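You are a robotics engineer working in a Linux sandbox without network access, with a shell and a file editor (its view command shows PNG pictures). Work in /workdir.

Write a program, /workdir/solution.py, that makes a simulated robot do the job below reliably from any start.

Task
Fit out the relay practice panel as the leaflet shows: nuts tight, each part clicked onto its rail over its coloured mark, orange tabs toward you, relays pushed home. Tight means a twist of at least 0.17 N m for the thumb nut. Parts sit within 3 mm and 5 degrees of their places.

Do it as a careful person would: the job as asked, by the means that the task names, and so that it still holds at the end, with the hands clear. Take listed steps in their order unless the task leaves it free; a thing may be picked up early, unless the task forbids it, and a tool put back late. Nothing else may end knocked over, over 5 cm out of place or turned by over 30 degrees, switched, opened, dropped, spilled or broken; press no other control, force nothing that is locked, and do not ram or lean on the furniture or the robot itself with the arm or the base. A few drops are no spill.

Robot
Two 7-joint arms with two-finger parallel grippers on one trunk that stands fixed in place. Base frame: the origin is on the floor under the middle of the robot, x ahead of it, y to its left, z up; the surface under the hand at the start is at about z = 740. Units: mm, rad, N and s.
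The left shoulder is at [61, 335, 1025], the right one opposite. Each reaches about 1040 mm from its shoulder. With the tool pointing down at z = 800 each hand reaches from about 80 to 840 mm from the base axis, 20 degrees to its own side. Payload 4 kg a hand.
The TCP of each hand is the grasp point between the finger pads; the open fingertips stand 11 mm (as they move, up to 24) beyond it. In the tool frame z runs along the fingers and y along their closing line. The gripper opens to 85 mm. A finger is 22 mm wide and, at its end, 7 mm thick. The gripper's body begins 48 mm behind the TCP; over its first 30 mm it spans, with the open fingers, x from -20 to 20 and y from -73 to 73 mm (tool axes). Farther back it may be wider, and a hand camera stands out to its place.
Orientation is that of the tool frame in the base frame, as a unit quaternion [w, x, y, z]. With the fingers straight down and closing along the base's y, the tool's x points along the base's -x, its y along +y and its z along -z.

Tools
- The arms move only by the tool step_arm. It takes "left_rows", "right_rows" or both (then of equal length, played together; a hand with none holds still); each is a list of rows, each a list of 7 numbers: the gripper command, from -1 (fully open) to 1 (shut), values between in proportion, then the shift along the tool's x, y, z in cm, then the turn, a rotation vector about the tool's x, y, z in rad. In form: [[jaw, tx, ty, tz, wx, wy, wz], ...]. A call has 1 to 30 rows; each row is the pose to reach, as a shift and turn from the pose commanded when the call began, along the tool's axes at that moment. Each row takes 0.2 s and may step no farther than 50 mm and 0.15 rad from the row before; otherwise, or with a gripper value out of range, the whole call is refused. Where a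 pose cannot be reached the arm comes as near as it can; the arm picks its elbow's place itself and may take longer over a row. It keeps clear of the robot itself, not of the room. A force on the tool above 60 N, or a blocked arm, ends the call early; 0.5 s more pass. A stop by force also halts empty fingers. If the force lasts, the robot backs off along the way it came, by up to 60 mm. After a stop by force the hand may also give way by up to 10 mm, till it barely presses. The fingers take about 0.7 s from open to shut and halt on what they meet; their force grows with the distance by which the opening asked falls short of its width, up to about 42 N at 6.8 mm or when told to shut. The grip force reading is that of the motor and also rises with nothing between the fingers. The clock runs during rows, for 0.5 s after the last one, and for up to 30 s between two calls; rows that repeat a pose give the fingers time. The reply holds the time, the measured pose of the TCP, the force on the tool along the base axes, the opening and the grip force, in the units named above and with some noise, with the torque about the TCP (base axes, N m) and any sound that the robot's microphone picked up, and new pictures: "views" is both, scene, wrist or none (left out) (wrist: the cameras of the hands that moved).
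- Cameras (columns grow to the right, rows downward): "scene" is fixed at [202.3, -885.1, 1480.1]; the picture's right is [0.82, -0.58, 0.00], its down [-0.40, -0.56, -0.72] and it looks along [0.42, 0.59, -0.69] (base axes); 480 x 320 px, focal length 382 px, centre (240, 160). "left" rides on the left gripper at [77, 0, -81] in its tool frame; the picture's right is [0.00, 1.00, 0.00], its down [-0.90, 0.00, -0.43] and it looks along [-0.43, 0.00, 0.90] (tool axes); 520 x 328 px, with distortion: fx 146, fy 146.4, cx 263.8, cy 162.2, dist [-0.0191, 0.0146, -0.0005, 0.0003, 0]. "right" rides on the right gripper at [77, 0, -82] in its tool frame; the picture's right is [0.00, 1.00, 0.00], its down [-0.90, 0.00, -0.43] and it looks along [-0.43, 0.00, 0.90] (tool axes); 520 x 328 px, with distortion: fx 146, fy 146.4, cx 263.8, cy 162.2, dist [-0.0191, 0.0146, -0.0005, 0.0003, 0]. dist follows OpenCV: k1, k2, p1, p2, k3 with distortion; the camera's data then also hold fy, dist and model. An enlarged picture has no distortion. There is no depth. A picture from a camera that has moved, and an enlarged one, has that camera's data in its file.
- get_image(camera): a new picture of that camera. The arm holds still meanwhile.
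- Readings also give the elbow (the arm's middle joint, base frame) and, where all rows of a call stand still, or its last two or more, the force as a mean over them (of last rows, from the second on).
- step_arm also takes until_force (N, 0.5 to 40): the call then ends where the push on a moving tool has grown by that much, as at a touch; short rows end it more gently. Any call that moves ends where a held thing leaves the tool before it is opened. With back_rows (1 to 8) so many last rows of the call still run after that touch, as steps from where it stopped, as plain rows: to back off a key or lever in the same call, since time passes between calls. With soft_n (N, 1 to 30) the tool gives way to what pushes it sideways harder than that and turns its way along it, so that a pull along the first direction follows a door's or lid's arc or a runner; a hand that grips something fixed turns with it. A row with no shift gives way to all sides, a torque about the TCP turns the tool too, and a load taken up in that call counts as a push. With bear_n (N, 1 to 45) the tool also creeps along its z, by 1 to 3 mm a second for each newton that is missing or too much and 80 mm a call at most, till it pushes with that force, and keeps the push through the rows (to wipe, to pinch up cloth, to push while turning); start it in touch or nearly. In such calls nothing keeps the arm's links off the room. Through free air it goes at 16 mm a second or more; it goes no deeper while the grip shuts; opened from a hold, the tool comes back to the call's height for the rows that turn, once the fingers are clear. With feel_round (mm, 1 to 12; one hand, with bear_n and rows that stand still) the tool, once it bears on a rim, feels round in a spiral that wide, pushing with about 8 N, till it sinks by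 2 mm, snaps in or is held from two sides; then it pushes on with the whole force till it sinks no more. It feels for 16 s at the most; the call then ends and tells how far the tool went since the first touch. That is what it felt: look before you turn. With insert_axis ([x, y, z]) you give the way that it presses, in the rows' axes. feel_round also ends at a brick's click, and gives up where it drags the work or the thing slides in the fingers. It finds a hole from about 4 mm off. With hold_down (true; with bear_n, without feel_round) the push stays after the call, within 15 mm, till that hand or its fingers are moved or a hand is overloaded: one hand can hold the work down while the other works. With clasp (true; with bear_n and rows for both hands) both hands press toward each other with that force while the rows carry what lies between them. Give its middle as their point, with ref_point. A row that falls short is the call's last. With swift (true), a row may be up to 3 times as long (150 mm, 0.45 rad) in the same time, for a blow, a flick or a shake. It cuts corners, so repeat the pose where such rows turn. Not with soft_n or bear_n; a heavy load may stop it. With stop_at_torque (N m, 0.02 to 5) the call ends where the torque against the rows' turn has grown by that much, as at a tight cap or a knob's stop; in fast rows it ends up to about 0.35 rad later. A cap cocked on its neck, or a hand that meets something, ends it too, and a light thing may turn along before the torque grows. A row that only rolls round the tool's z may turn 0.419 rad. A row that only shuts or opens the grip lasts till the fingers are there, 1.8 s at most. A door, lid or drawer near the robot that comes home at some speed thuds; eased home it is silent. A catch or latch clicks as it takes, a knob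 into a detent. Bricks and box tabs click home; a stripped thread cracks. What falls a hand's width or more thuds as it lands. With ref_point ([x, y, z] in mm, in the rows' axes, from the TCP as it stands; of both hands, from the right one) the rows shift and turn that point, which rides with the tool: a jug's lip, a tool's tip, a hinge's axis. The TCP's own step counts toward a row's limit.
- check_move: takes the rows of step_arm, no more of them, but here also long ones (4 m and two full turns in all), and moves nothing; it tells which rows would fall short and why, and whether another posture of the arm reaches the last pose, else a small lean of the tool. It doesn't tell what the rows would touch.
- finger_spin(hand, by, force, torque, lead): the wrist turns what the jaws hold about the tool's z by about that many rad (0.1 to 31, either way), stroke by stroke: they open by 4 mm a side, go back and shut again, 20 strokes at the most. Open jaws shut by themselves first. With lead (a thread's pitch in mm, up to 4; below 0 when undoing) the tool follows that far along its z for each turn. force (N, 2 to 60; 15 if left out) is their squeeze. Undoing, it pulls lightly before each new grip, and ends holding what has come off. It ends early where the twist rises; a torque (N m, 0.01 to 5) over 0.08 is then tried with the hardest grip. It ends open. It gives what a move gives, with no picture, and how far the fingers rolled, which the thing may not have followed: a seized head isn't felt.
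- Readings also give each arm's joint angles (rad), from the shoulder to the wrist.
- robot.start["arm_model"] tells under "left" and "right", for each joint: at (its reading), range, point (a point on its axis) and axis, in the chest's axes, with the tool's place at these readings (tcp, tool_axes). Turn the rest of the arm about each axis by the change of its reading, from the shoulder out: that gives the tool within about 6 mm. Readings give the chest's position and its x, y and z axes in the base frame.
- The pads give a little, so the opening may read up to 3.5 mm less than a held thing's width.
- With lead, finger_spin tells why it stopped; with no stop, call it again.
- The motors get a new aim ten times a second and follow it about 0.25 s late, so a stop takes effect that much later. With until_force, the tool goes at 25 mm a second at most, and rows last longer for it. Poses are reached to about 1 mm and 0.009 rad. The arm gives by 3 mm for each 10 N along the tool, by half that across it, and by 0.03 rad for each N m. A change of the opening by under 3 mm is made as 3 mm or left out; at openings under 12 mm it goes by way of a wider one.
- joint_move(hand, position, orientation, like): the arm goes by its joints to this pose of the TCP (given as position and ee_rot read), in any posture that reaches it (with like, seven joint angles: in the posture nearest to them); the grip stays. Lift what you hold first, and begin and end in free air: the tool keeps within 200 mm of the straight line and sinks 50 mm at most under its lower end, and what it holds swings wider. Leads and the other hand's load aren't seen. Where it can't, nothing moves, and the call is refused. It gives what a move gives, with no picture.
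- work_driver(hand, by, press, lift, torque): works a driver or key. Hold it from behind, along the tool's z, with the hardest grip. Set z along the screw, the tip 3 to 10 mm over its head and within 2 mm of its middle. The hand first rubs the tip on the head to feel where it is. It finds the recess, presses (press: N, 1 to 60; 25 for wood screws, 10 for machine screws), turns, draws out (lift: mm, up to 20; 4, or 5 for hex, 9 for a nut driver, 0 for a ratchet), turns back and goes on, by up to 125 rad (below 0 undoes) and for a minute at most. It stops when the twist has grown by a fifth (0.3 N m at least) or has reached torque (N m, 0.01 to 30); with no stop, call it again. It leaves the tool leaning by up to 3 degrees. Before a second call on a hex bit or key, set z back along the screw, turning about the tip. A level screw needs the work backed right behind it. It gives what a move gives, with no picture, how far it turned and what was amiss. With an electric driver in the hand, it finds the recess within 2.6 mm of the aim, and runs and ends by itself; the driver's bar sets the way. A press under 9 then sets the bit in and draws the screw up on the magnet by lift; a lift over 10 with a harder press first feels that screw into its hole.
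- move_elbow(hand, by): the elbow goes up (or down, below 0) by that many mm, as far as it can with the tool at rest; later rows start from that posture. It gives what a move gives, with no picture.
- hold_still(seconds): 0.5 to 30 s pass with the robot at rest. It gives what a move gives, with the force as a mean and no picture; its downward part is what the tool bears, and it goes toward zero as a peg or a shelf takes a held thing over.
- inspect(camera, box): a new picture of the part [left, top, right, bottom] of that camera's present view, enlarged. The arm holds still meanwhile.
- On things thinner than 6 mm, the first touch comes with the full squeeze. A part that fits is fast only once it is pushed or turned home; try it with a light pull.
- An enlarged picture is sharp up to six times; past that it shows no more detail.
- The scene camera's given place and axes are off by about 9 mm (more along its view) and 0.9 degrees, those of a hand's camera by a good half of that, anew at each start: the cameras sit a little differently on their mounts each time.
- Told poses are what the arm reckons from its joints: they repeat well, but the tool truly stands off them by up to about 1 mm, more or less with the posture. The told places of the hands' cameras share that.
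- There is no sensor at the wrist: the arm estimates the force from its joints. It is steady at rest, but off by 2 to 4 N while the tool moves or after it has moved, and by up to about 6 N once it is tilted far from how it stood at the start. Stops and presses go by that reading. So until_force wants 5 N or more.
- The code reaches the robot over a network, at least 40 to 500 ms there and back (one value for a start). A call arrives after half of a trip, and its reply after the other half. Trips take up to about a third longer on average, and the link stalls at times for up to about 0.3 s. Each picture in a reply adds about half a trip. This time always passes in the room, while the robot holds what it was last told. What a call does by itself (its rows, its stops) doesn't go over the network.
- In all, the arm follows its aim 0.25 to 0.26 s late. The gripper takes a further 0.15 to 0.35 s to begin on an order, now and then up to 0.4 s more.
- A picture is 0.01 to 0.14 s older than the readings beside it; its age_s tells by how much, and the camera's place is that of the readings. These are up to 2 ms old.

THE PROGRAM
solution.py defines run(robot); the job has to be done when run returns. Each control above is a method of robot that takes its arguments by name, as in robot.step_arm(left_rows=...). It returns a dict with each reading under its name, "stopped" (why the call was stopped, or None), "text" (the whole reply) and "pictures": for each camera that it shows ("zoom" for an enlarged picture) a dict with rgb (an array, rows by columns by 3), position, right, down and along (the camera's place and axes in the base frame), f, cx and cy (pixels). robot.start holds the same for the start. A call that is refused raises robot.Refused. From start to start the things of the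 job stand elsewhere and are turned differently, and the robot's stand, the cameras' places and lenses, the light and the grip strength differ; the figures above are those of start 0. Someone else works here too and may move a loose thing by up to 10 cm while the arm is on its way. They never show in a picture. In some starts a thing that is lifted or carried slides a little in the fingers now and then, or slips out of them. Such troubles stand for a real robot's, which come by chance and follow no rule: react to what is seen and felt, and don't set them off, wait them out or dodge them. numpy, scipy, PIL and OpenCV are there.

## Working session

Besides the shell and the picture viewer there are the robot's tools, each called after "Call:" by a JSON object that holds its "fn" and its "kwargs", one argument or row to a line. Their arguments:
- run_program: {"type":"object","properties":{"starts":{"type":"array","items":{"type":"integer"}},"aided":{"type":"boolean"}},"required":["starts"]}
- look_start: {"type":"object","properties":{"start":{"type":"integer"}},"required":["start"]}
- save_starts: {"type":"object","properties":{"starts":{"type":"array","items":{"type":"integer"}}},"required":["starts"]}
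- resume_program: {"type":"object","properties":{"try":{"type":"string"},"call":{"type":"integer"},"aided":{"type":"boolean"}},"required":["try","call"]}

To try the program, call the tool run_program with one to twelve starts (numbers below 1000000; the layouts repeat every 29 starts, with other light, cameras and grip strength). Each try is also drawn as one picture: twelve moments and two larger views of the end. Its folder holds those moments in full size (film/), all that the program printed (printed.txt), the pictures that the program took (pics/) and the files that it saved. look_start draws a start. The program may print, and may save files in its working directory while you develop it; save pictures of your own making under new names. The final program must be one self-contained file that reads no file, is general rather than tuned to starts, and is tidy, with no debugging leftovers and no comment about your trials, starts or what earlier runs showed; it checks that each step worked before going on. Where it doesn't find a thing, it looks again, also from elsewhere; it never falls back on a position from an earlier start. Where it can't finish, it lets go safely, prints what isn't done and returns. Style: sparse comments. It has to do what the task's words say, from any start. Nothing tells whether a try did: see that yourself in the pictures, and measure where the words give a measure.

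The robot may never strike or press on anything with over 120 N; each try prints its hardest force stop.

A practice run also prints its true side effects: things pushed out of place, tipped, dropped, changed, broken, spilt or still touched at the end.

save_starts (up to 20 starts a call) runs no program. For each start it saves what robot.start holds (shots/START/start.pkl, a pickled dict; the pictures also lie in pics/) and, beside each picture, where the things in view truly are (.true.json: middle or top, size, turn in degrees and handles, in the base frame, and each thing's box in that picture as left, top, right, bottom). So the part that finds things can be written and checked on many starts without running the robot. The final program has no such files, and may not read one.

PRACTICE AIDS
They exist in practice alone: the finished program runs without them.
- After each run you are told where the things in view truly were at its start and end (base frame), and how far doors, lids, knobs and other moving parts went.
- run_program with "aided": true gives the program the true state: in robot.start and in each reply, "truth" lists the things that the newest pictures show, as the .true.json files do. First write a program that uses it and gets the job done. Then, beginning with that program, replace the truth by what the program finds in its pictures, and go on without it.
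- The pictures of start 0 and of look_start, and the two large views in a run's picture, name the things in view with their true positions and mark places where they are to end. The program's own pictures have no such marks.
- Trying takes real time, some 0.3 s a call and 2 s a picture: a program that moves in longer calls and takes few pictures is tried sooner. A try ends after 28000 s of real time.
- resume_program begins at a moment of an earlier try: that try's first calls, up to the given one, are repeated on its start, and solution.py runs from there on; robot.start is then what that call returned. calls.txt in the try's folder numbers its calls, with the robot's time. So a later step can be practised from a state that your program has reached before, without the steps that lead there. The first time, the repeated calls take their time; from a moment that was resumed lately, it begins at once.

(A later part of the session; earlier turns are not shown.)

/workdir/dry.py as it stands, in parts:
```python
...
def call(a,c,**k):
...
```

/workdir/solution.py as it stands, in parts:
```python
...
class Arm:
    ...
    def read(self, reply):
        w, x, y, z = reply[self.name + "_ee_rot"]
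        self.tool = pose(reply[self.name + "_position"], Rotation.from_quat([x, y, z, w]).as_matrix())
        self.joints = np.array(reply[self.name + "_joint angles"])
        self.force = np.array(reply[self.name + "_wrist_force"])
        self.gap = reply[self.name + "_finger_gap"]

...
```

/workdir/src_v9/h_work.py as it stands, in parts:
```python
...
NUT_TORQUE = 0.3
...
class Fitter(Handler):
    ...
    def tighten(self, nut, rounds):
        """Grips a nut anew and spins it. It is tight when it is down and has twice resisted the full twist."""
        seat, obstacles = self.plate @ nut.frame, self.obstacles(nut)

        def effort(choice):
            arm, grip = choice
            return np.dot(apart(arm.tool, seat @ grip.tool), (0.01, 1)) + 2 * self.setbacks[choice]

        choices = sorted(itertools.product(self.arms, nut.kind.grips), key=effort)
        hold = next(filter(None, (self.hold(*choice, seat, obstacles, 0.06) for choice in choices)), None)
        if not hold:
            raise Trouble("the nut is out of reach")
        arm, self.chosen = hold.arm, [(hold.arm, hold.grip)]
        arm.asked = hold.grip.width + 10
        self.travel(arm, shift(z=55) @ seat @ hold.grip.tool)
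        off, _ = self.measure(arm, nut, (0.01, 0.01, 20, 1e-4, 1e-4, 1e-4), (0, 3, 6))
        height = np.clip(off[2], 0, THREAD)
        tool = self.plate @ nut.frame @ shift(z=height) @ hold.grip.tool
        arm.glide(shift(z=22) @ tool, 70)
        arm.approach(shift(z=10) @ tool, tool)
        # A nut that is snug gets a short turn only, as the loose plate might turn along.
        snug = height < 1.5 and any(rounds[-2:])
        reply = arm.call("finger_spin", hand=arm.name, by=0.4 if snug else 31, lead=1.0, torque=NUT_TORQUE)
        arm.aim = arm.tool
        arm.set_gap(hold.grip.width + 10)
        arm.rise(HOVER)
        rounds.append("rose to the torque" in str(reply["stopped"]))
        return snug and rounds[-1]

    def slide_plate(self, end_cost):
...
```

View /workdir/v/ends.png

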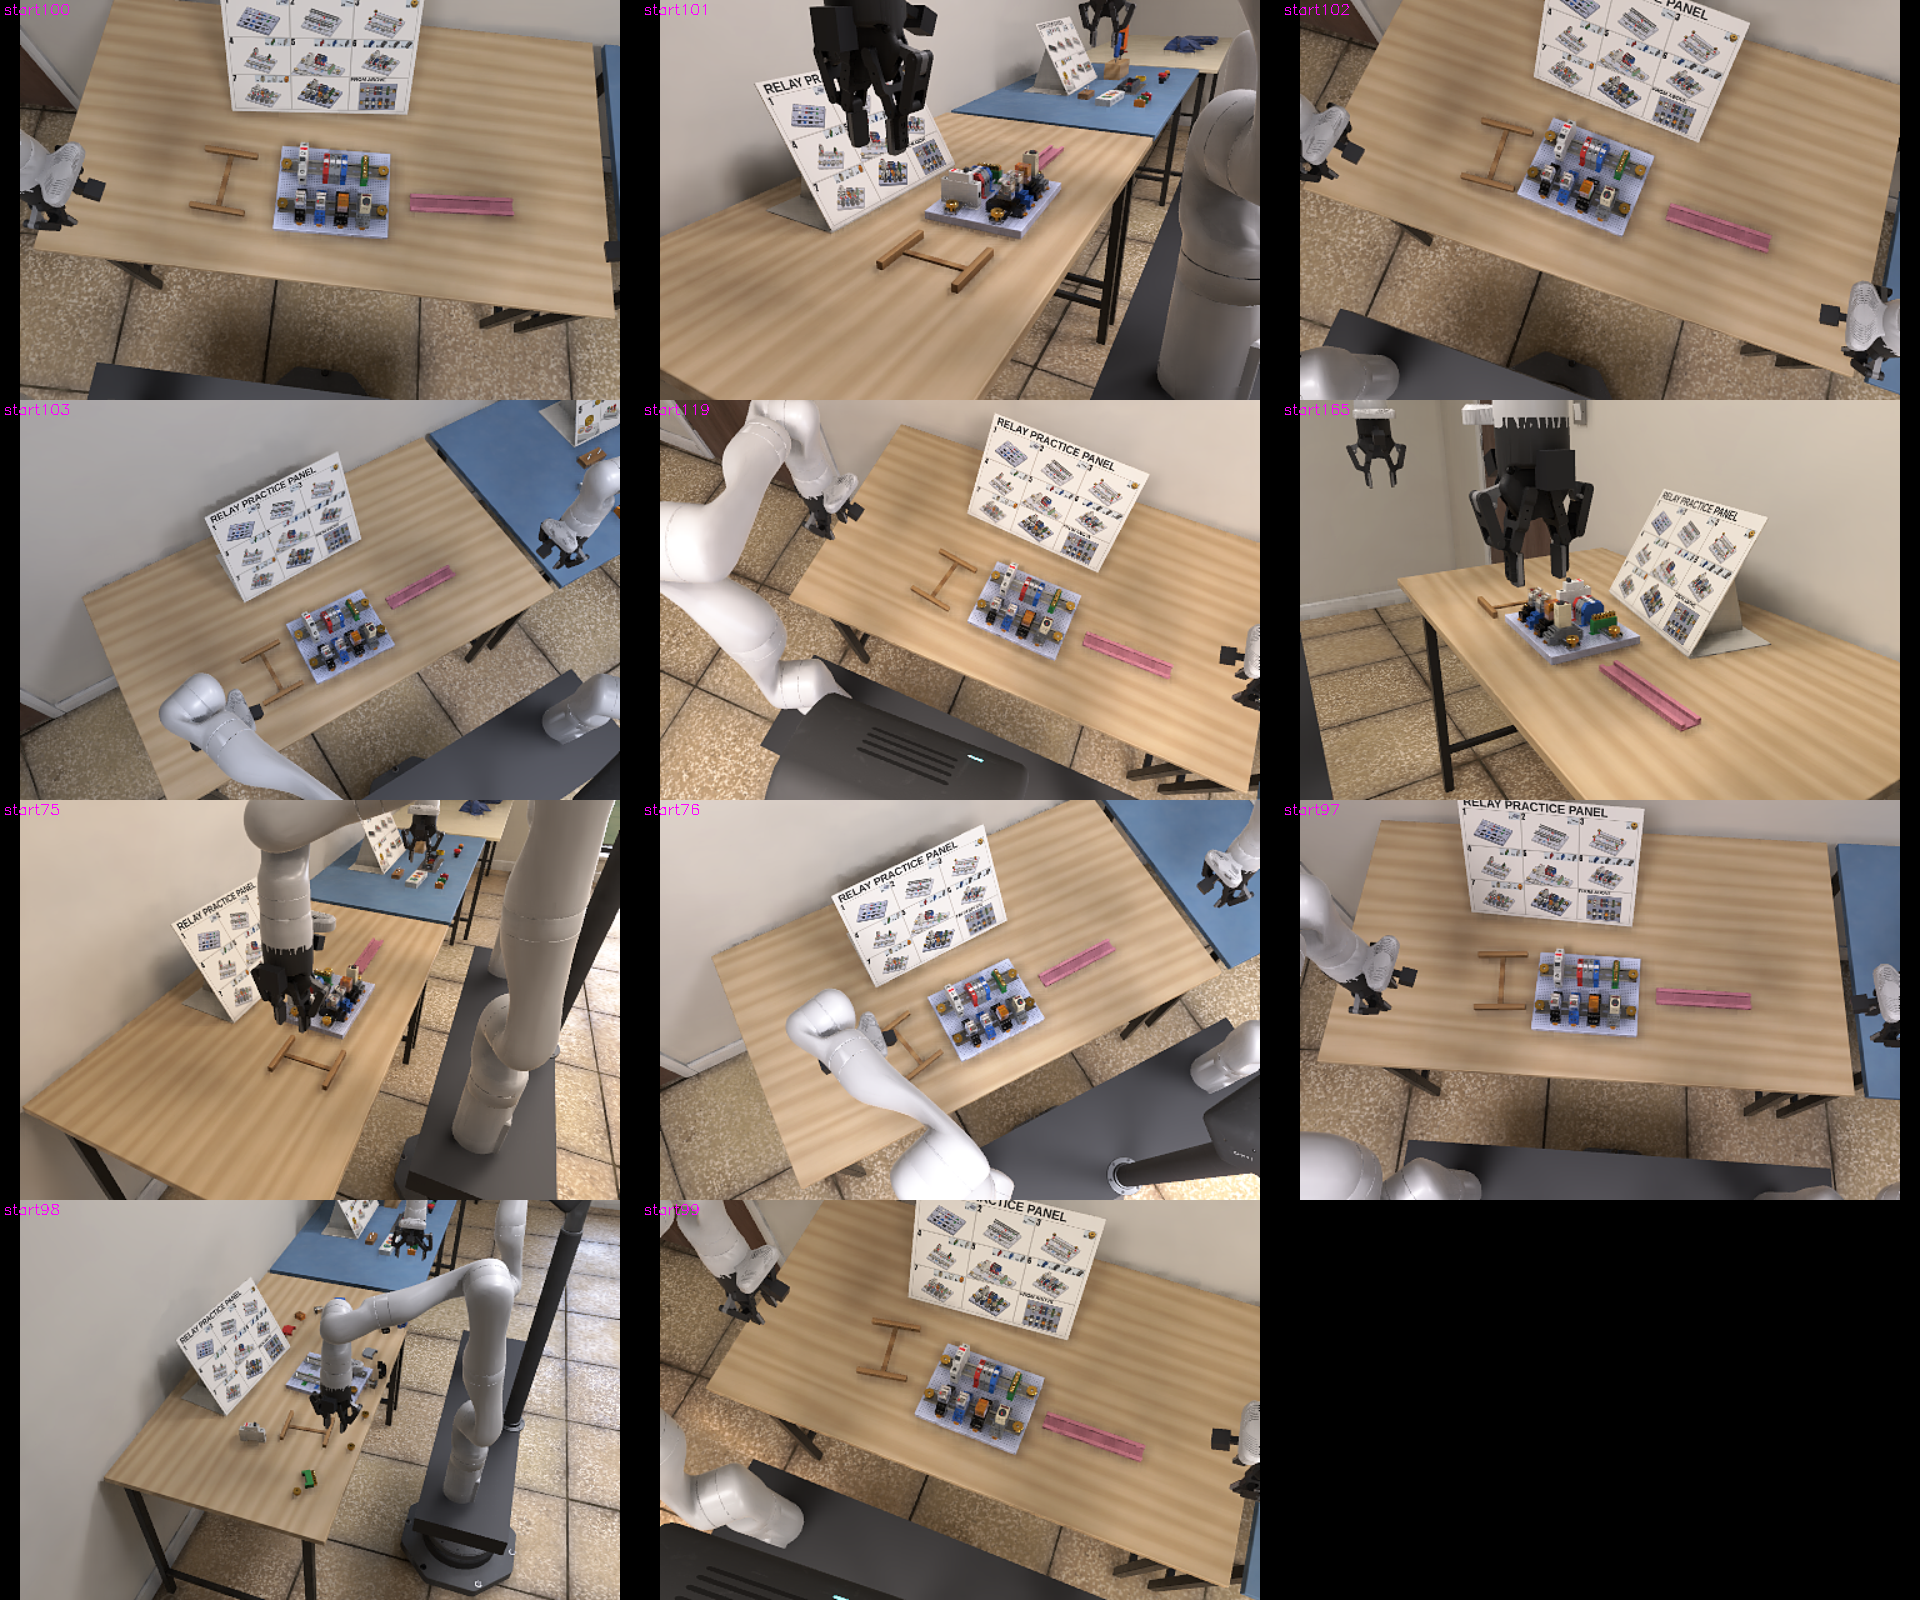

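View /workdir/v/mis0.png

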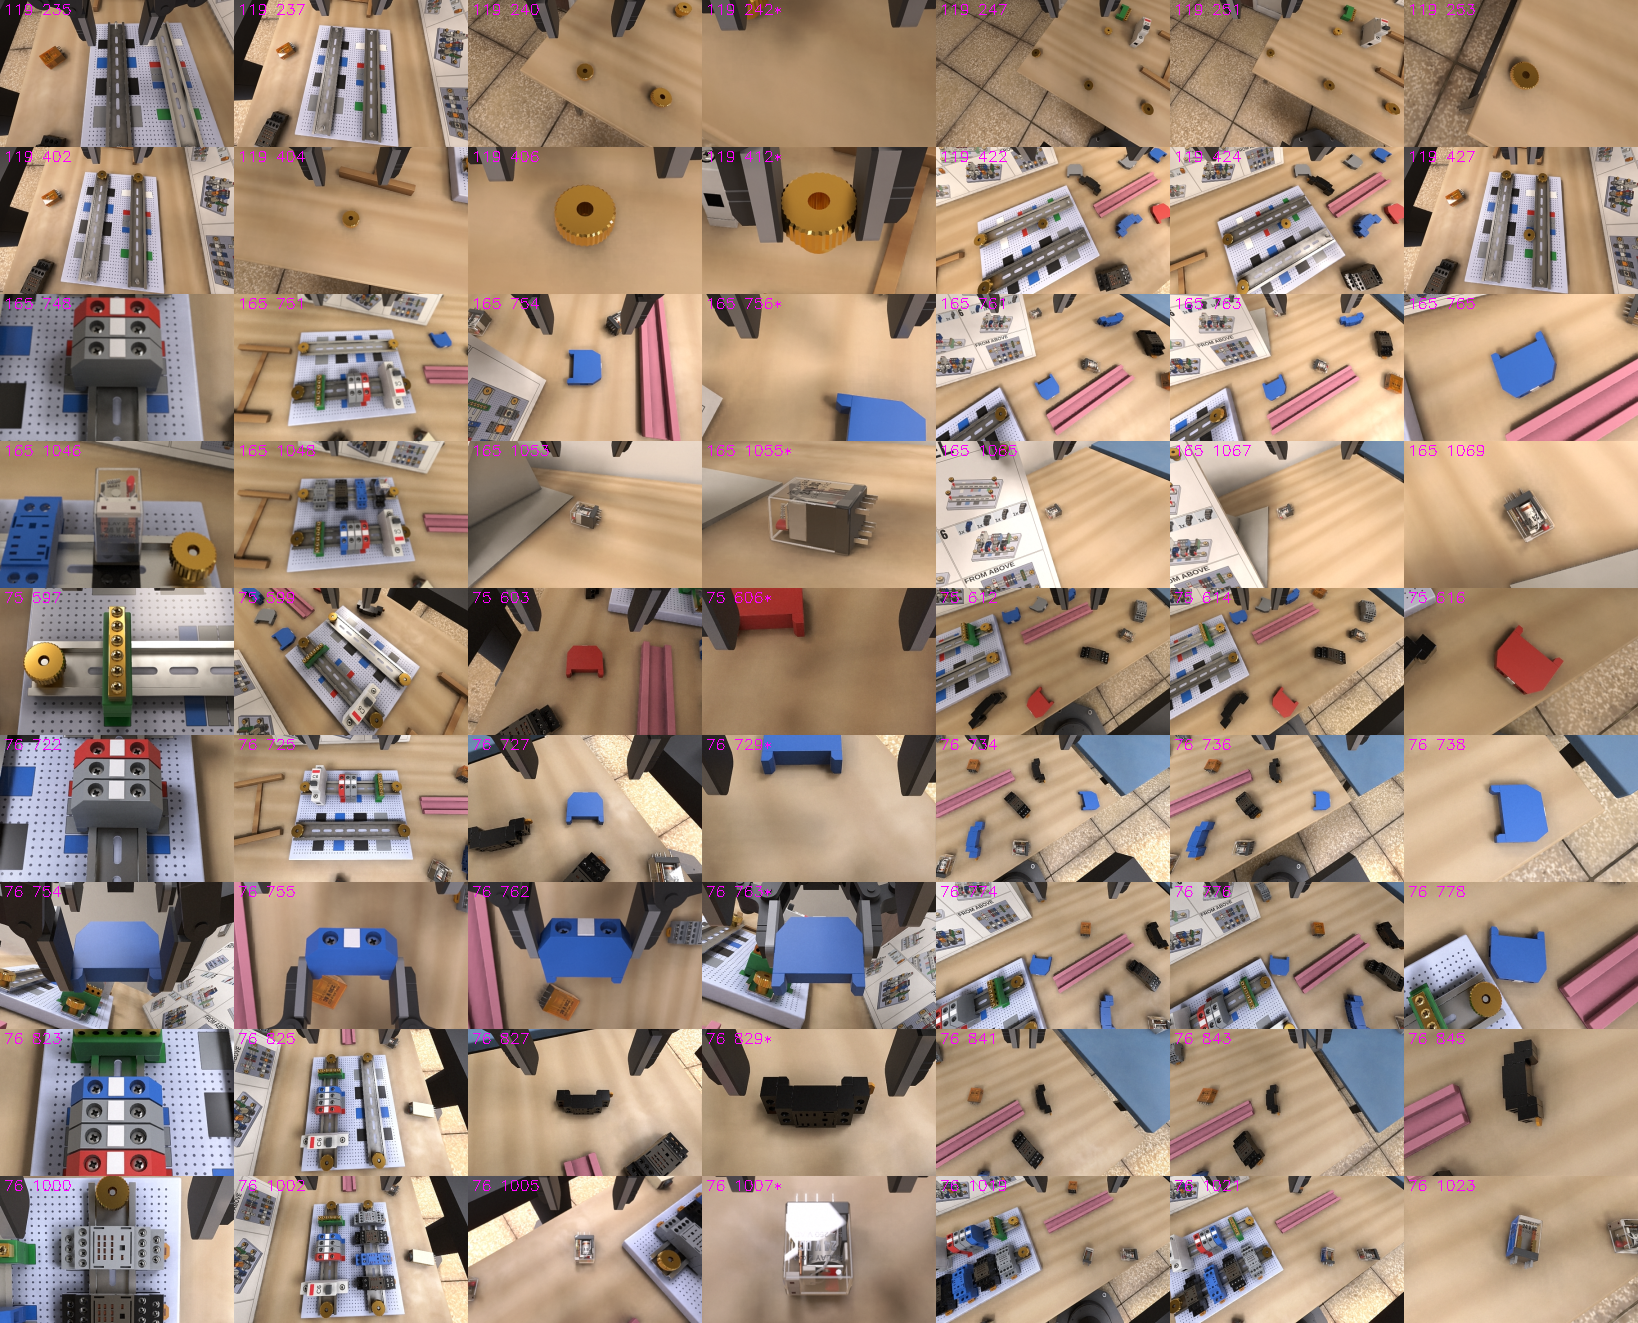

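View /workdir/v/mis1.png

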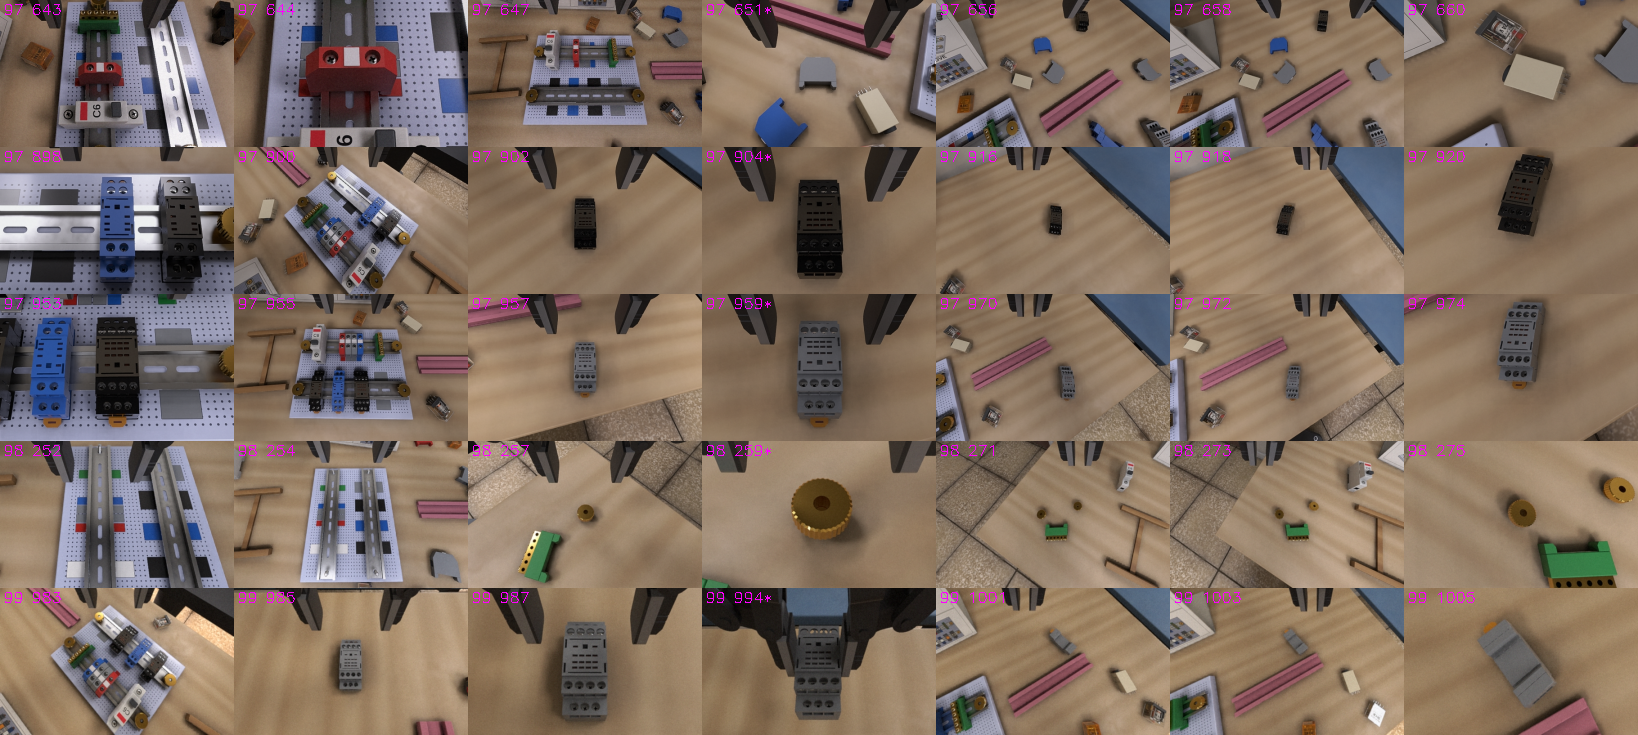

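```bash
cd /workdir && python3 - <<'EOF'
from ed import *
import inspect,ed
print(inspect.getsource(ed))
EOF
python3 - <<'EOF'
f='/workdir/src/h_work.py'; s=open(f).read()
a='''        snug = height < 1.5 and any(rounds[-2:])
        reply = arm.call("finger_spin", hand=arm.name, by=0.4 if snug else 31, lead=1.0, torque=NUT_TORQUE)
'''
b='''        down = height < 1.5
        angle = 0.4 if down and any(rounds[-2:]) else 31
        reply = arm.call("finger_spin", hand=arm.name, by=angle, lead=1.0, torque=NUT_TORQUE)
'''
assert s.count(a)==1; s=s.replace(a,b)
a='        return snug and rounds[-1]\n'; assert s.count(a)==1
s=s.replace(a,'        return down and rounds[-1] and sum(rounds) > 1\n')
open(f,'w').write(s)
EOF
./mk.sh && diff solution.py solution_v9_clean.py.bak; export OMP_NUM_THREADS=1; timeout 500 python3 dry.py runs/028_start43 2>&1 | tail -4; cp -r src src_v10; cp solution.py solution_v10_clean.py.bak
```

```text
def sub(p,a,b):
    p='/workdir/src/'+p+'.py'; s=open(p).read(); assert s.count(a)==1,(p,a,s.count(a)); open(p,'w').write(s.replace(a,b))
def cut(p,a,b,new):
    p='/workdir/src/'+p+'.py'; s=open(p).read(); i=s.index(a); j=s.index(b,i) if b else len(s); open(p,'w').write(s[:i]+new+s[j:])

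2166,2168c2166,2167
<         down = height < 1.5
<         angle = 0.4 if down and any(rounds[-2:]) else 31
<         reply = arm.call("finger_spin", hand=arm.name, by=angle, lead=1.0, torque=NUT_TORQUE)
---
>         snug = height < 1.5 and any(rounds[-2:])
>         reply = arm.call("finger_spin", hand=arm.name, by=0.4 if snug else 31, lead=1.0, torque=NUT_TORQUE)
2173c2172
<         return down and rounds[-1] and sum(rounds) > 1
---
>         return snug and rounds[-1]
start43 40s 3445 rows ra:l1 thnu:l2 cibr:l0 eaba:l6 rebl:r3 grbl:r4 blbl:r4 nablba:r3 blba:l3 wiblba:r0 grba:r4 clre:r3 amre:r3 ti:r3 [slide 8/8 room 23]
```

Call:
{"fn": "run_program", "kwargs": {
  "starts": [127,106,108,109,110,111,112,113,114,115]
}}

```text
start 127: the program ran to its end; ended at 3435 s after 1631 calls; force stops 0; side effects: none; picture: runs/043_start127/film.png
truly, at the start (base frame, mm): perforated plate middle [599.0, -8.0, 760.0], turned -10.0 degrees; mounting rail middle [562.0, 204.0, 760.0], turned 5.0 degrees; mounting rail middle [556.0, 274.0, 760.0], turned 5.0 degrees; thumb nut middle [566.0, 414.0, 749.0], turned -141.0 degrees; thumb nut middle [486.0, 510.0, 749.0], turned 103.0 degrees; thumb nut middle [403.0, 275.0, 749.0], turned 104.0 degrees; thumb nut middle [399.0, 123.0, 749.0], turned 111.0 degrees; wide black relay base middle [464.0, -382.0, 754.0], turned 30.0 degrees; narrow black relay base middle [404.0, -118.0, 751.0], turned 15.0 degrees; grey relay base middle [478.0, -486.0, 754.0], turned -154.0 degrees; blue relay base middle [396.0, -436.0, 751.0], turned -4.0 degrees; circuit breaker middle [708.0, 334.0, 778.0], turned -79.0 degrees; earth bar middle [483.0, 430.0, 748.0], turned -149.0 degrees; grey terminal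 block middle [680.0, -335.0, 746.0], turned -125.0 degrees; blue terminal block middle [681.0, -497.0, 746.0], turned -160.0 degrees; red terminal block middle [814.0, -242.0, 746.0], turned 1.0 degrees
truly, at the end (base frame, mm): perforated plate middle [577.0, -4.0, 760.0], turned 0.0 degrees; mounting rail middle [578.0, -51.0, 767.0], turned 0.0 degrees; mounting rail middle [576.0, 43.0, 767.0], turned 0.0 degrees; thumb nut middle [470.0, -52.0, 773.0], turned -42.0 degrees; thumb nut middle [469.0, 42.0, 773.0], turned 5.0 degrees; thumb nut middle [685.0, 44.0, 773.0], turned -63.0 degrees; thumb nut middle [686.0, -50.0, 773.0], turned 51.0 degrees; wide black relay base middle [599.0, -54.0, 777.0], turned 0.0 degrees; narrow black relay base middle [510.0, -55.0, 777.0], turned 0.0 degrees; grey relay base middle [646.0, -54.0, 777.0], turned 1.0 degrees; blue relay base middle [553.0, -54.0, 777.0], turned 0.0 degrees; circuit breaker middle [507.0, 42.0, 801.0], turned 0.0 degrees; earth bar middle [643.0, 43.0, 782.0], turned 1.0 degrees; grey terminal block middle [584.0, 43.0, 786.0], turned -179.0 degrees; blue terminal block middle [597.0, 43.0, 787.0], turned -179.0 degrees; red terminal block middle [558.0, 43.0, 786.0], turned -180.0 degrees
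Stopped: the left hand met something. Not done: fit the clear relay; fit the clear relay; fit the amber relay; fit the timer; turn the orange tabs toward the robot

start 106: the program ran to its end; ended at 2159 s after 1074 calls; force stops 0; side effects: none; picture: runs/043_start106/film.png
truly, at the start (base frame, mm): perforated plate middle [474.0, 89.0, 760.0], turned -92.0 degrees; mounting rail middle [471.0, 272.0, 760.0], turned -2.0 degrees; mounting rail middle [474.0, 342.0, 760.0], turned -2.0 degrees; thumb nut middle [409.0, 462.0, 749.0], turned -124.0 degrees; thumb nut middle [306.0, 329.0, 749.0], turned -133.0 degrees; thumb nut middle [456.0, 453.0, 749.0], turned 102.0 degrees; thumb nut middle [629.0, 243.0, 749.0], turned -91.0 degrees; wide black relay base middle [434.0, -415.0, 754.0], turned 1.0 degrees; narrow black relay base middle [585.0, -116.0, 751.0], turned -99.0 degrees; grey relay base middle [347.0, -297.0, 754.0], turned -78.0 degrees; blue relay base middle [395.0, -124.0, 751.0], turned 116.0 degrees; circuit breaker middle [562.0, 420.0, 778.0], turned -89.0 degrees; earth bar middle [513.0, 565.0, 748.0], turned 45.0 degrees; grey terminal block middle [318.0, 6.0, 746.0], turned -58.0 degrees; blue terminal block middle [625.0, -390.0, 746.0], turned 79.0 degrees; red terminal block middle [625.0, 161.0, 746.0], turned 161.0 degrees
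truly, at the end (base frame, mm): perforated plate middle [474.0, 91.0, 760.0], turned -91.0 degrees; mounting rail middle [521.0, 90.0, 767.0], turned -91.0 degrees; mounting rail middle [428.0, 92.0, 767.0], turned 89.0 degrees; thumb nut middle [523.0, 198.0, 773.0], turned 92.0 degrees; thumb nut middle [425.0, -16.0, 773.0], turned 94.0 degrees; thumb nut middle [429.0, 200.0, 773.0], turned 77.0 degrees; thumb nut middle [519.0, -18.0, 773.0], turned -133.0 degrees; wide black relay base middle [424.0, 71.0, 777.0], turned -91.0 degrees; narrow black relay base middle [426.0, 160.0, 777.0], turned -91.0 degrees; grey relay base middle [423.0, 24.0, 777.0], turned -91.0 degrees; blue relay base middle [425.0, 117.0, 777.0], turned -91.0 degrees; circuit breaker middle [523.0, 160.0, 801.0], turned -91.0 degrees; earth bar middle [520.0, 24.0, 782.0], turned 89.0 degrees; grey terminal block middle [521.0, 96.0, 786.0], turned 89.0 degrees; blue terminal block middle [521.0, 70.0, 786.0], turned 90.0 degrees; red terminal block middle [522.0, 109.0, 786.0], turned 89.0 degrees
The panel is fitted out.

start 108: the program ran to its end; ended at 3020 s after 1359 calls; force stops 0; side effects: none; picture: runs/043_start108/film.png
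truly, at the start (base frame, mm): perforated plate middle [533.0, -3.0, 760.0], turned 84.0 degrees; mounting rail middle [459.0, 203.0, 760.0], turned -5.0 degrees; mounting rail middle [464.0, 273.0, 760.0], turned -5.0 degrees; thumb nut middle [303.0, 330.0, 749.0], turned 119.0 degrees; thumb nut middle [462.0, 419.0, 749.0], turned 64.0 degrees; thumb nut middle [368.0, 115.0, 749.0], turned 135.0 degrees; thumb nut middle [384.0, 401.0, 749.0], turned -102.0 degrees; wide black relay base middle [423.0, -518.0, 754.0], turned -75.0 degrees; narrow black relay base middle [753.0, -362.0, 751.0], turned 56.0 degrees; grey relay base middle [328.0, -417.0, 754.0], turned -121.0 degrees; blue relay base middle [376.0, -254.0, 751.0], turned 51.0 degrees; circuit breaker middle [488.0, 343.0, 778.0], turned -82.0 degrees; earth bar middle [520.0, 422.0, 748.0], turned 0.0 degrees; grey terminal block middle [568.0, -341.0, 746.0], turned 157.0 degrees; blue terminal block middle [339.0, -154.0, 746.0], turned 48.0 degrees; red terminal block middle [696.0, -279.0, 746.0], turned -15.0 degrees
truly, at the end (base frame, mm): perforated plate middle [542.0, -8.0, 760.0], turned -88.0 degrees; mounting rail middle [589.0, -5.0, 767.0], turned -88.0 degrees; mounting rail middle [495.0, -9.0, 767.0], turned 93.0 degrees; thumb nut middle [499.0, -117.0, 773.0], turned -16.0 degrees; thumb nut middle [584.0, 102.0, 773.0], turned 2.0 degrees; thumb nut middle [491.0, 98.0, 773.0], turned -113.0 degrees; thumb nut middle [593.0, -114.0, 773.0], turned -170.0 degrees; wide black relay base middle [493.0, -31.0, 777.0], turned -88.0 degrees; narrow black relay base middle [489.0, 58.0, 777.0], turned -87.0 degrees; grey relay base middle [495.0, -78.0, 777.0], turned -88.0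 degrees; blue relay base middle [491.0, 15.0, 777.0], turned -88.0 degrees; circuit breaker middle [586.0, 64.0, 801.0], turned -87.0 degrees; earth bar middle [592.0, -72.0, 782.0], turned -88.0 degrees; grey terminal block middle [589.0, -12.0, 786.0], turned -88.0 degrees; blue terminal block middle [590.0, -25.0, 786.0], turned -88.0 degrees; red terminal block middle [588.0, 14.0, 786.0], turned -88.0 degrees
The panel is fitted out.

start 109: the program ran to its end; ended at 2447 s after 1069 calls; force stops 0; side effects: none; picture: runs/043_start109/film.png
truly, at the start (base frame, mm): perforated plate middle [562.0, -71.0, 760.0], turned -91.0 degrees; mounting rail middle [545.0, 132.0, 760.0], turned -11.0 degrees; mounting rail middle [558.0, 201.0, 760.0], turned -11.0 degrees; thumb nut middle [500.0, 334.0, 749.0], turned 115.0 degrees; thumb nut middle [485.0, 285.0, 749.0], turned -139.0 degrees; thumb nut middle [799.0, 261.0, 749.0], turned 7.0 degrees; thumb nut middle [745.0, 167.0, 749.0], turned 66.0 degrees; wide black relay base middle [647.0, -558.0, 754.0], turned -4.0 degrees; narrow black relay base middle [487.0, -261.0, 754.0], turned -92.0 degrees; grey relay base middle [484.0, -340.0, 754.0], turned 34.0 degrees; blue relay base middle [773.0, -394.0, 751.0], turned -118.0 degrees; circuit breaker middle [600.0, 305.0, 778.0], turned -81.0 degrees; earth bar middle [455.0, 412.0, 748.0], turned 34.0 degrees; grey terminal block middle [475.0, -442.0, 746.0], turned 115.0 degrees; blue terminal block middle [682.0, -310.0, 746.0], turned -90.0 degrees; red terminal block middle [666.0, -391.0, 746.0], turned 44.0 degrees
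truly, at the end (base frame, mm): perforated plate middle [563.0, -68.0, 760.0], turned -91.0 degrees; mounting rail middle [610.0, -69.0, 767.0], turned 89.0 degrees; mounting rail middle [516.0, -67.0, 767.0], turned 89.0 degrees; thumb nut middle [612.0, 39.0, 773.0], turned 42.0 degrees; thumb nut middle [518.0, 41.0, 773.0], turned -174.0 degrees; thumb nut middle [607.0, -177.0, 773.0], turned 0.0 degrees; thumb nut middle [513.0, -175.0, 773.0], turned -131.0 degrees; wide black relay base middle [512.0, -88.0, 777.0], turned -91.0 degrees; narrow black relay base middle [515.0, 1.0, 777.0], turned -91.0 degrees; grey relay base middle [511.0, -135.0, 777.0], turned -92.0 degrees; blue relay base middle [514.0, -42.0, 777.0], turned -91.0 degrees; circuit breaker middle [612.0, 1.0, 801.0], turned -91.0 degrees; earth bar middle [608.0, -135.0, 782.0], turned -91.0 degrees; grey terminal block middle [610.0, -63.0, 786.0], turned -91.0 degrees; blue terminal block middle [609.0, -89.0, 786.0], turned 89.0 degrees; red terminal block middle [610.0, -50.0, 786.0], turned -91.0 degrees
The panel is fitted out.

start 110: the program ran to its end; ended at 2393 s after 1195 calls; force stops 0; side effects: none; picture: runs/043_start110/film.png
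truly, at the start (base frame, mm): perforated plate middle [583.0, -100.0, 760.0], turned -92.0 degrees; mounting rail middle [559.0, 107.0, 760.0], turned 2.0 degrees; mounting rail middle [557.0, 177.0, 760.0], turned 2.0 degrees; thumb nut middle [727.0, 241.0, 749.0], turned -127.0 degrees; thumb nut middle [523.0, 415.0, 749.0], turned -32.0 degrees; thumb nut middle [514.0, 258.0, 749.0], turned 124.0 degrees; thumb nut middle [447.0, 246.0, 749.0], turned -177.0 degrees; wide black relay base middle [497.0, -425.0, 754.0], turned 103.0 degrees; narrow black relay base middle [665.0, -597.0, 751.0], turned -78.0 degrees; grey relay base middle [491.0, -308.0, 754.0], turned -66.0 degrees; blue relay base middle [429.0, -69.0, 751.0], turned -158.0 degrees; circuit breaker middle [640.0, 286.0, 778.0], turned -96.0 degrees; earth bar middle [726.0, 374.0, 748.0], turned 126.0 degrees; grey terminal block middle [746.0, -140.0, 746.0], turned -173.0 degrees; blue terminal block middle [797.0, -525.0, 746.0], turned -176.0 degrees; red terminal block middle [678.0, -288.0, 746.0], turned -62.0 degrees
truly, at the end (base frame, mm): perforated plate middle [581.0, -100.0, 760.0], turned -92.0 degrees; mounting rail middle [629.0, -101.0, 767.0], turned 88.0 degrees; mounting rail middle [535.0, -98.0, 767.0], turned -92.0 degrees; thumb nut middle [530.0, -206.0, 773.0], turned -141.0 degrees; thumb nut middle [632.0, 6.0, 773.0], turned -87.0 degrees; thumb nut middle [538.0, 10.0, 773.0], turned 172.0 degrees; thumb nut middle [624.0, -210.0, 773.0], turned 109.0 degrees; wide black relay base middle [530.0, -119.0, 777.0], turned -92.0 degrees; narrow black relay base middle [534.0, -30.0, 777.0], turned -92.0 degrees; grey relay base middle [529.0, -166.0,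 777.0], turned -92.0 degrees; blue relay base middle [532.0, -73.0, 777.0], turned -92.0 degrees; circuit breaker middle [631.0, -32.0, 801.0], turned -92.0 degrees; earth bar middle [626.0, -168.0, 782.0], turned -92.0 degrees; grey terminal block middle [628.0, -108.0, 786.0], turned 88.0 degrees; blue terminal block middle [627.0, -121.0, 786.0], turned -92.0 degrees; red terminal block middle [629.0, -82.0, 786.0], turned -93.0 degrees
The panel is fitted out.

start 111: the program ran to its end; ended at 2392 s after 1095 calls; force stops 0; side effects: none; picture: runs/043_start111/film.png
truly, at the start (base frame, mm): perforated plate middle [506.0, -106.0, 760.0], turned -89.0 degrees; mounting rail middle [485.0, 101.0, 760.0], turned 0.0 degrees; mounting rail middle [484.0, 171.0, 760.0], turned 0.0 degrees; thumb nut middle [618.0, 315.0, 749.0], turned 91.0 degrees; thumb nut middle [380.0, 321.0, 749.0], turned -162.0 degrees; thumb nut middle [361.0, 246.0, 749.0], turned -20.0 degrees; thumb nut middle [495.0, 281.0, 749.0], turned -99.0 degrees; wide black relay base middle [359.0, -81.0, 754.0], turned -16.0 degrees; narrow black relay base middle [350.0, -285.0, 751.0], turned 107.0 degrees; grey relay base middle [438.0, -576.0, 754.0], turned -114.0 degrees; blue relay base middle [330.0, -376.0, 751.0], turned -177.0 degrees; circuit breaker middle [462.0, 242.0, 778.0], turned -90.0 degrees; earth bar middle [315.0, 144.0, 748.0], turned 112.0 degrees; grey terminal block middle [667.0, -523.0, 746.0], turned -174.0 degrees; blue terminal block middle [575.0, -272.0, 746.0], turned -88.0 degrees; red terminal block middle [405.0, -365.0, 746.0], turned 156.0 degrees
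truly, at the end (base frame, mm): perforated plate middle [508.0, -105.0, 760.0], turned -90.0 degrees; mounting rail middle [555.0, -105.0, 767.0], turned 90.0 degrees; mounting rail middle [460.0, -105.0, 767.0], turned -89.0 degrees; thumb nut middle [460.0, 3.0, 773.0], turned -125.0 degrees; thumb nut middle [554.0, 3.0, 773.0], turned 69.0 degrees; thumb nut middle [556.0, -213.0, 773.0], turned -28.0 degrees; thumb nut middle [462.0, -213.0, 773.0], turned -98.0 degrees; wide black relay base middle [458.0, -126.0, 777.0], turned -89.0 degrees; narrow black relay base middle [457.0, -37.0, 777.0], turned -89.0 degrees; grey relay base middle [458.0, -173.0, 777.0], turned -89.0 degrees; blue relay base middle [458.0, -80.0, 777.0], turned -89.0 degrees; circuit breaker middle [554.0, -35.0, 801.0], turned -90.0 degrees; earth bar middle [555.0, -171.0, 782.0], turned 91.0 degrees; grey terminal block middle [555.0, -111.0, 786.0], turned -90.0 degrees; blue terminal block middle [555.0, -124.0, 786.0], turned 91.0 degrees; red terminal block middle [555.0, -85.0, 786.0], turned 90.0 degrees
The panel is fitted out.

start 112: the program ran to its end; ended at 2474 s after 1145 calls; force stops 0; side effects: none; picture: runs/043_start112/film.png
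truly, at the start (base frame, mm): perforated plate middle [444.0, 16.0, 760.0], turned -164.0 degrees; mounting rail middle [475.0, 190.0, 760.0], turned 0.0 degrees; mounting rail middle [475.0, 260.0, 760.0], turned 0.0 degrees; thumb nut middle [773.0, 241.0, 749.0], turned -94.0 degrees; thumb nut middle [466.0, 354.0, 749.0], turned 82.0 degrees; thumb nut middle [427.0, 437.0, 749.0], turned -43.0 degrees; thumb nut middle [327.0, 448.0, 749.0], turned 56.0 degrees; wide black relay base middle [381.0, -478.0, 754.0], turned -116.0 degrees; narrow black relay base middle [287.0, -214.0, 751.0], turned 67.0 degrees; grey relay base middle [560.0, -212.0, 754.0], turned -11.0 degrees; blue relay base middle [418.0, -180.0, 751.0], turned 171.0 degrees; circuit breaker middle [575.0, 337.0, 778.0], turned -71.0 degrees; earth bar middle [321.0, 325.0, 748.0], turned -10.0 degrees; grey terminal block middle [738.0, -424.0, 746.0], turned -70.0 degrees; blue terminal block middle [638.0, 45.0, 746.0], turned -171.0 degrees; red terminal block middle [579.0, -372.0, 746.0], turned 47.0 degrees
truly, at the end (base frame, mm): perforated plate middle [438.0, 6.0, 760.0], turned -92.0 degrees; mounting rail middle [391.0, 7.0, 767.0], turned -92.0 degrees; mounting rail middle [485.0, 3.0, 767.0], turned -92.0 degrees; thumb nut middle [387.0, -101.0, 773.0], turned -148.0 degrees; thumb nut middle [481.0, -104.0, 773.0], turned 135.0 degrees; thumb nut middle [394.0, 115.0, 773.0], turned -179.0 degrees; thumb nut middle [488.0, 112.0, 773.0], turned -133.0 degrees; wide black relay base middle [387.0, -14.0, 777.0], turned -92.0 degrees; narrow black relay base middle [390.0, 75.0, 777.0], turned -92.0 degrees; grey relay base middle [385.0, -61.0, 777.0], turned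 -92.0 degrees; blue relay base middle [389.0, 32.0, 777.0], turned -91.0 degrees; circuit breaker middle [487.0, 74.0, 801.0], turned -92.0 degrees; earth bar middle [482.0, -62.0, 782.0], turned -92.0 degrees; grey terminal block middle [484.0, -3.0, 786.0], turned 88.0 degrees; blue terminal block middle [484.0, -15.0, 786.0], turned 87.0 degrees; red terminal block middle [485.0, 23.0, 786.0], turned 88.0 degrees
The panel is fitted out.

start 113: the program ran to its end; ended at 2441 s after 1202 calls; force stops 0; side effects: none; picture: runs/043_start113/film.png
truly, at the start (base frame, mm): perforated plate middle [361.0, 52.0, 760.0], turned 92.0 degrees; mounting rail middle [434.0, 262.0, 760.0], turned 1.0 degrees; mounting rail middle [433.0, 332.0, 760.0], turned 1.0 degrees; thumb nut middle [592.0, 331.0, 749.0], turned -104.0 degrees; thumb nut middle [603.0, 481.0, 749.0], turned -22.0 degrees; thumb nut middle [345.0, 469.0, 749.0], turned -161.0 degrees; thumb nut middle [263.0, 374.0, 749.0], turned -83.0 degrees; wide black relay base middle [294.0, -286.0, 754.0], turned -83.0 degrees; narrow black relay base middle [302.0, -185.0, 751.0], turned -134.0 degrees; grey relay base middle [581.0, -102.0, 754.0], turned 63.0 degrees; blue relay base middle [571.0, -217.0, 751.0], turned -179.0 degrees; circuit breaker middle [576.0, 419.0, 778.0], turned -76.0 degrees; earth bar middle [453.0, 449.0, 748.0], turned 118.0 degrees; grey terminal block middle [653.0, -215.0, 746.0], turned 179.0 degrees; blue terminal block middle [517.0, 133.0, 746.0], turned -150.0 degrees; red terminal block middle [448.0, -443.0, 746.0], turned -96.0 degrees
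truly, at the end (base frame, mm): perforated plate middle [357.0, 56.0, 760.0], turned -91.0 degrees; mounting rail middle [405.0, 55.0, 767.0], turned -91.0 degrees; mounting rail middle [311.0, 58.0, 767.0], turned -91.0 degrees; thumb nut middle [402.0, -53.0, 773.0], turned 48.0 degrees; thumb nut middle [407.0, 163.0, 773.0], turned 152.0 degrees; thumb nut middle [313.0, 165.0, 773.0], turned -47.0 degrees; thumb nut middle [308.0, -51.0, 773.0], turned 109.0 degrees; wide black relay base middle [307.0, 36.0, 777.0], turned -92.0 degrees; narrow black relay base middle [309.0, 125.0, 777.0], turned -92.0 degrees; grey relay base middle [306.0, -11.0, 777.0], turned -92.0 degrees; blue relay base middle [308.0, 82.0, 777.0], turned -91.0 degrees; circuit breaker middle [406.0, 125.0, 801.0], turned -91.0 degrees; earth bar middle [403.0, -11.0, 782.0], turned 89.0 degrees; grey terminal block middle [404.0, 48.0, 786.0], turned 88.0 degrees; blue terminal block middle [404.0, 35.0, 786.0], turned -91.0 degrees; red terminal block middle [405.0, 74.0, 786.0], turned 89.0 degrees
The panel is fitted out.

start 114: the program ran to its end; ended at 2564 s after 1306 calls; force stops 0; side effects: none; picture: runs/043_start114/film.png
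truly, at the start (base frame, mm): perforated plate middle [516.0, -56.0, 760.0], turned -26.0 degrees; mounting rail middle [522.0, 150.0, 760.0], turned -4.0 degrees; mounting rail middle [527.0, 219.0, 760.0], turned -4.0 degrees; thumb nut middle [713.0, 208.0, 749.0], turned 65.0 degrees; thumb nut middle [365.0, 165.0, 749.0], turned -71.0 degrees; thumb nut middle [709.0, 355.0, 749.0], turned -132.0 degrees; thumb nut middle [408.0, 363.0, 749.0], turned -144.0 degrees; wide black relay base middle [728.0, -436.0, 754.0], turned -22.0 degrees; narrow black relay base middle [431.0, -247.0, 751.0], turned -70.0 degrees; grey relay base middle [405.0, -439.0, 754.0], turned -92.0 degrees; blue relay base middle [553.0, -576.0, 751.0], turned 150.0 degrees; circuit breaker middle [567.0, 287.0, 778.0], turned -87.0 degrees; earth bar middle [807.0, 163.0, 748.0], turned 43.0 degrees; grey terminal block middle [459.0, -352.0, 746.0], turned 80.0 degrees; blue terminal block middle [643.0, -398.0, 746.0], turned 26.0 degrees; red terminal block middle [651.0, -534.0, 746.0], turned 32.0 degrees
truly, at the end (base frame, mm): perforated plate middle [529.0, -60.0, 760.0], turned -88.0 degrees; mounting rail middle [576.0, -60.0, 767.0], turned 91.0 degrees; mounting rail middle [482.0, -62.0, 767.0], turned -89.0 degrees; thumb nut middle [485.0, -170.0, 773.0], turned -125.0 degrees; thumb nut middle [579.0, -167.0, 773.0], turned -135.0 degrees; thumb nut middle [479.0, 46.0, 773.0], turned -81.0 degrees; thumb nut middle [573.0, 49.0, 773.0], turned 80.0 degrees; wide black relay base middle [479.0, -83.0, 777.0], turned -89.0 degrees; narrow black relay base middle [477.0, 6.0, 777.0], turned -88.0 degrees; grey relay base middle [481.0, -130.0, 777.0], turned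 -88.0 degrees; blue relay base middle [478.0, -37.0, 777.0], turned -89.0 degrees; circuit breaker middle [574.0, 11.0, 801.0], turned -88.0 degrees; earth bar middle [577.0, -125.0, 782.0], turned 92.0 degrees; grey terminal block middle [576.0, -53.0, 786.0], turned -89.0 degrees; blue terminal block middle [576.0, -79.0, 786.0], turned 91.0 degrees; red terminal block middle [575.0, -40.0, 786.0], turned 92.0 degrees
The panel is fitted out.

start 115: the program ran to its end; ended at 2514 s after 1120 calls; force stops 0; side effects: none; picture: runs/043_start115/film.png
truly, at the start (base frame, mm): perforated plate middle [561.0, -34.0, 760.0], turned -92.0 degrees; mounting rail middle [544.0, 154.0, 760.0], turned -1.0 degrees; mounting rail middle [545.0, 224.0, 760.0], turned -1.0 degrees; thumb nut middle [462.0, 299.0, 749.0], turned -21.0 degrees; thumb nut middle [380.0, 97.0, 749.0], turned 36.0 degrees; thumb nut middle [529.0, 290.0, 749.0], turned -103.0 degrees; thumb nut middle [369.0, 400.0, 749.0], turned 27.0 degrees; wide black relay base middle [398.0, -373.0, 754.0], turned 77.0 degrees; narrow black relay base middle [382.0, -102.0, 751.0], turned 160.0 degrees; grey relay base middle [706.0, -513.0, 754.0], turned 56.0 degrees; blue relay base middle [408.0, -270.0, 751.0], turned -99.0 degrees; circuit breaker middle [615.0, 284.0, 778.0], turned -98.0 degrees; earth bar middle [367.0, 201.0, 748.0], turned 147.0 degrees; grey terminal block middle [707.0, -402.0, 746.0], turned 17.0 degrees; blue terminal block middle [603.0, -265.0, 746.0], turned 166.0 degrees; red terminal block middle [415.0, -498.0, 746.0], turned -54.0 degrees
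truly, at the end (base frame, mm): perforated plate middle [562.0, -33.0, 760.0], turned -93.0 degrees; mounting rail middle [609.0, -35.0, 767.0], turned 87.0 degrees; mounting rail middle [515.0, -31.0, 767.0], turned 87.0 degrees; thumb nut middle [521.0, 77.0, 773.0], turned -78.0 degrees; thumb nut middle [603.0, -143.0, 773.0], turned 137.0 degrees; thumb nut middle [510.0, -138.0, 773.0], turned -102.0 degrees; thumb nut middle [615.0, 72.0, 773.0], turned 161.0 degrees; wide black relay base middle [511.0, -51.0, 777.0], turned -93.0 degrees; narrow black relay base middle [516.0, 38.0, 777.0], turned -93.0 degrees; grey relay base middle [509.0, -98.0, 777.0], turned -93.0 degrees; blue relay base middle [513.0, -5.0, 777.0], turned -93.0 degrees; circuit breaker middle [613.0, 35.0, 801.0], turned -93.0 degrees; earth bar middle [606.0, -101.0, 782.0], turned 87.0 degrees; grey terminal block middle [609.0, -42.0, 786.0], turned -93.0 degrees; blue terminal block middle [608.0, -55.0, 786.0], turned -93.0 degrees; red terminal block middle [610.0, -16.0, 786.0], turned 87.0 degrees
The panel is fitted out.
```

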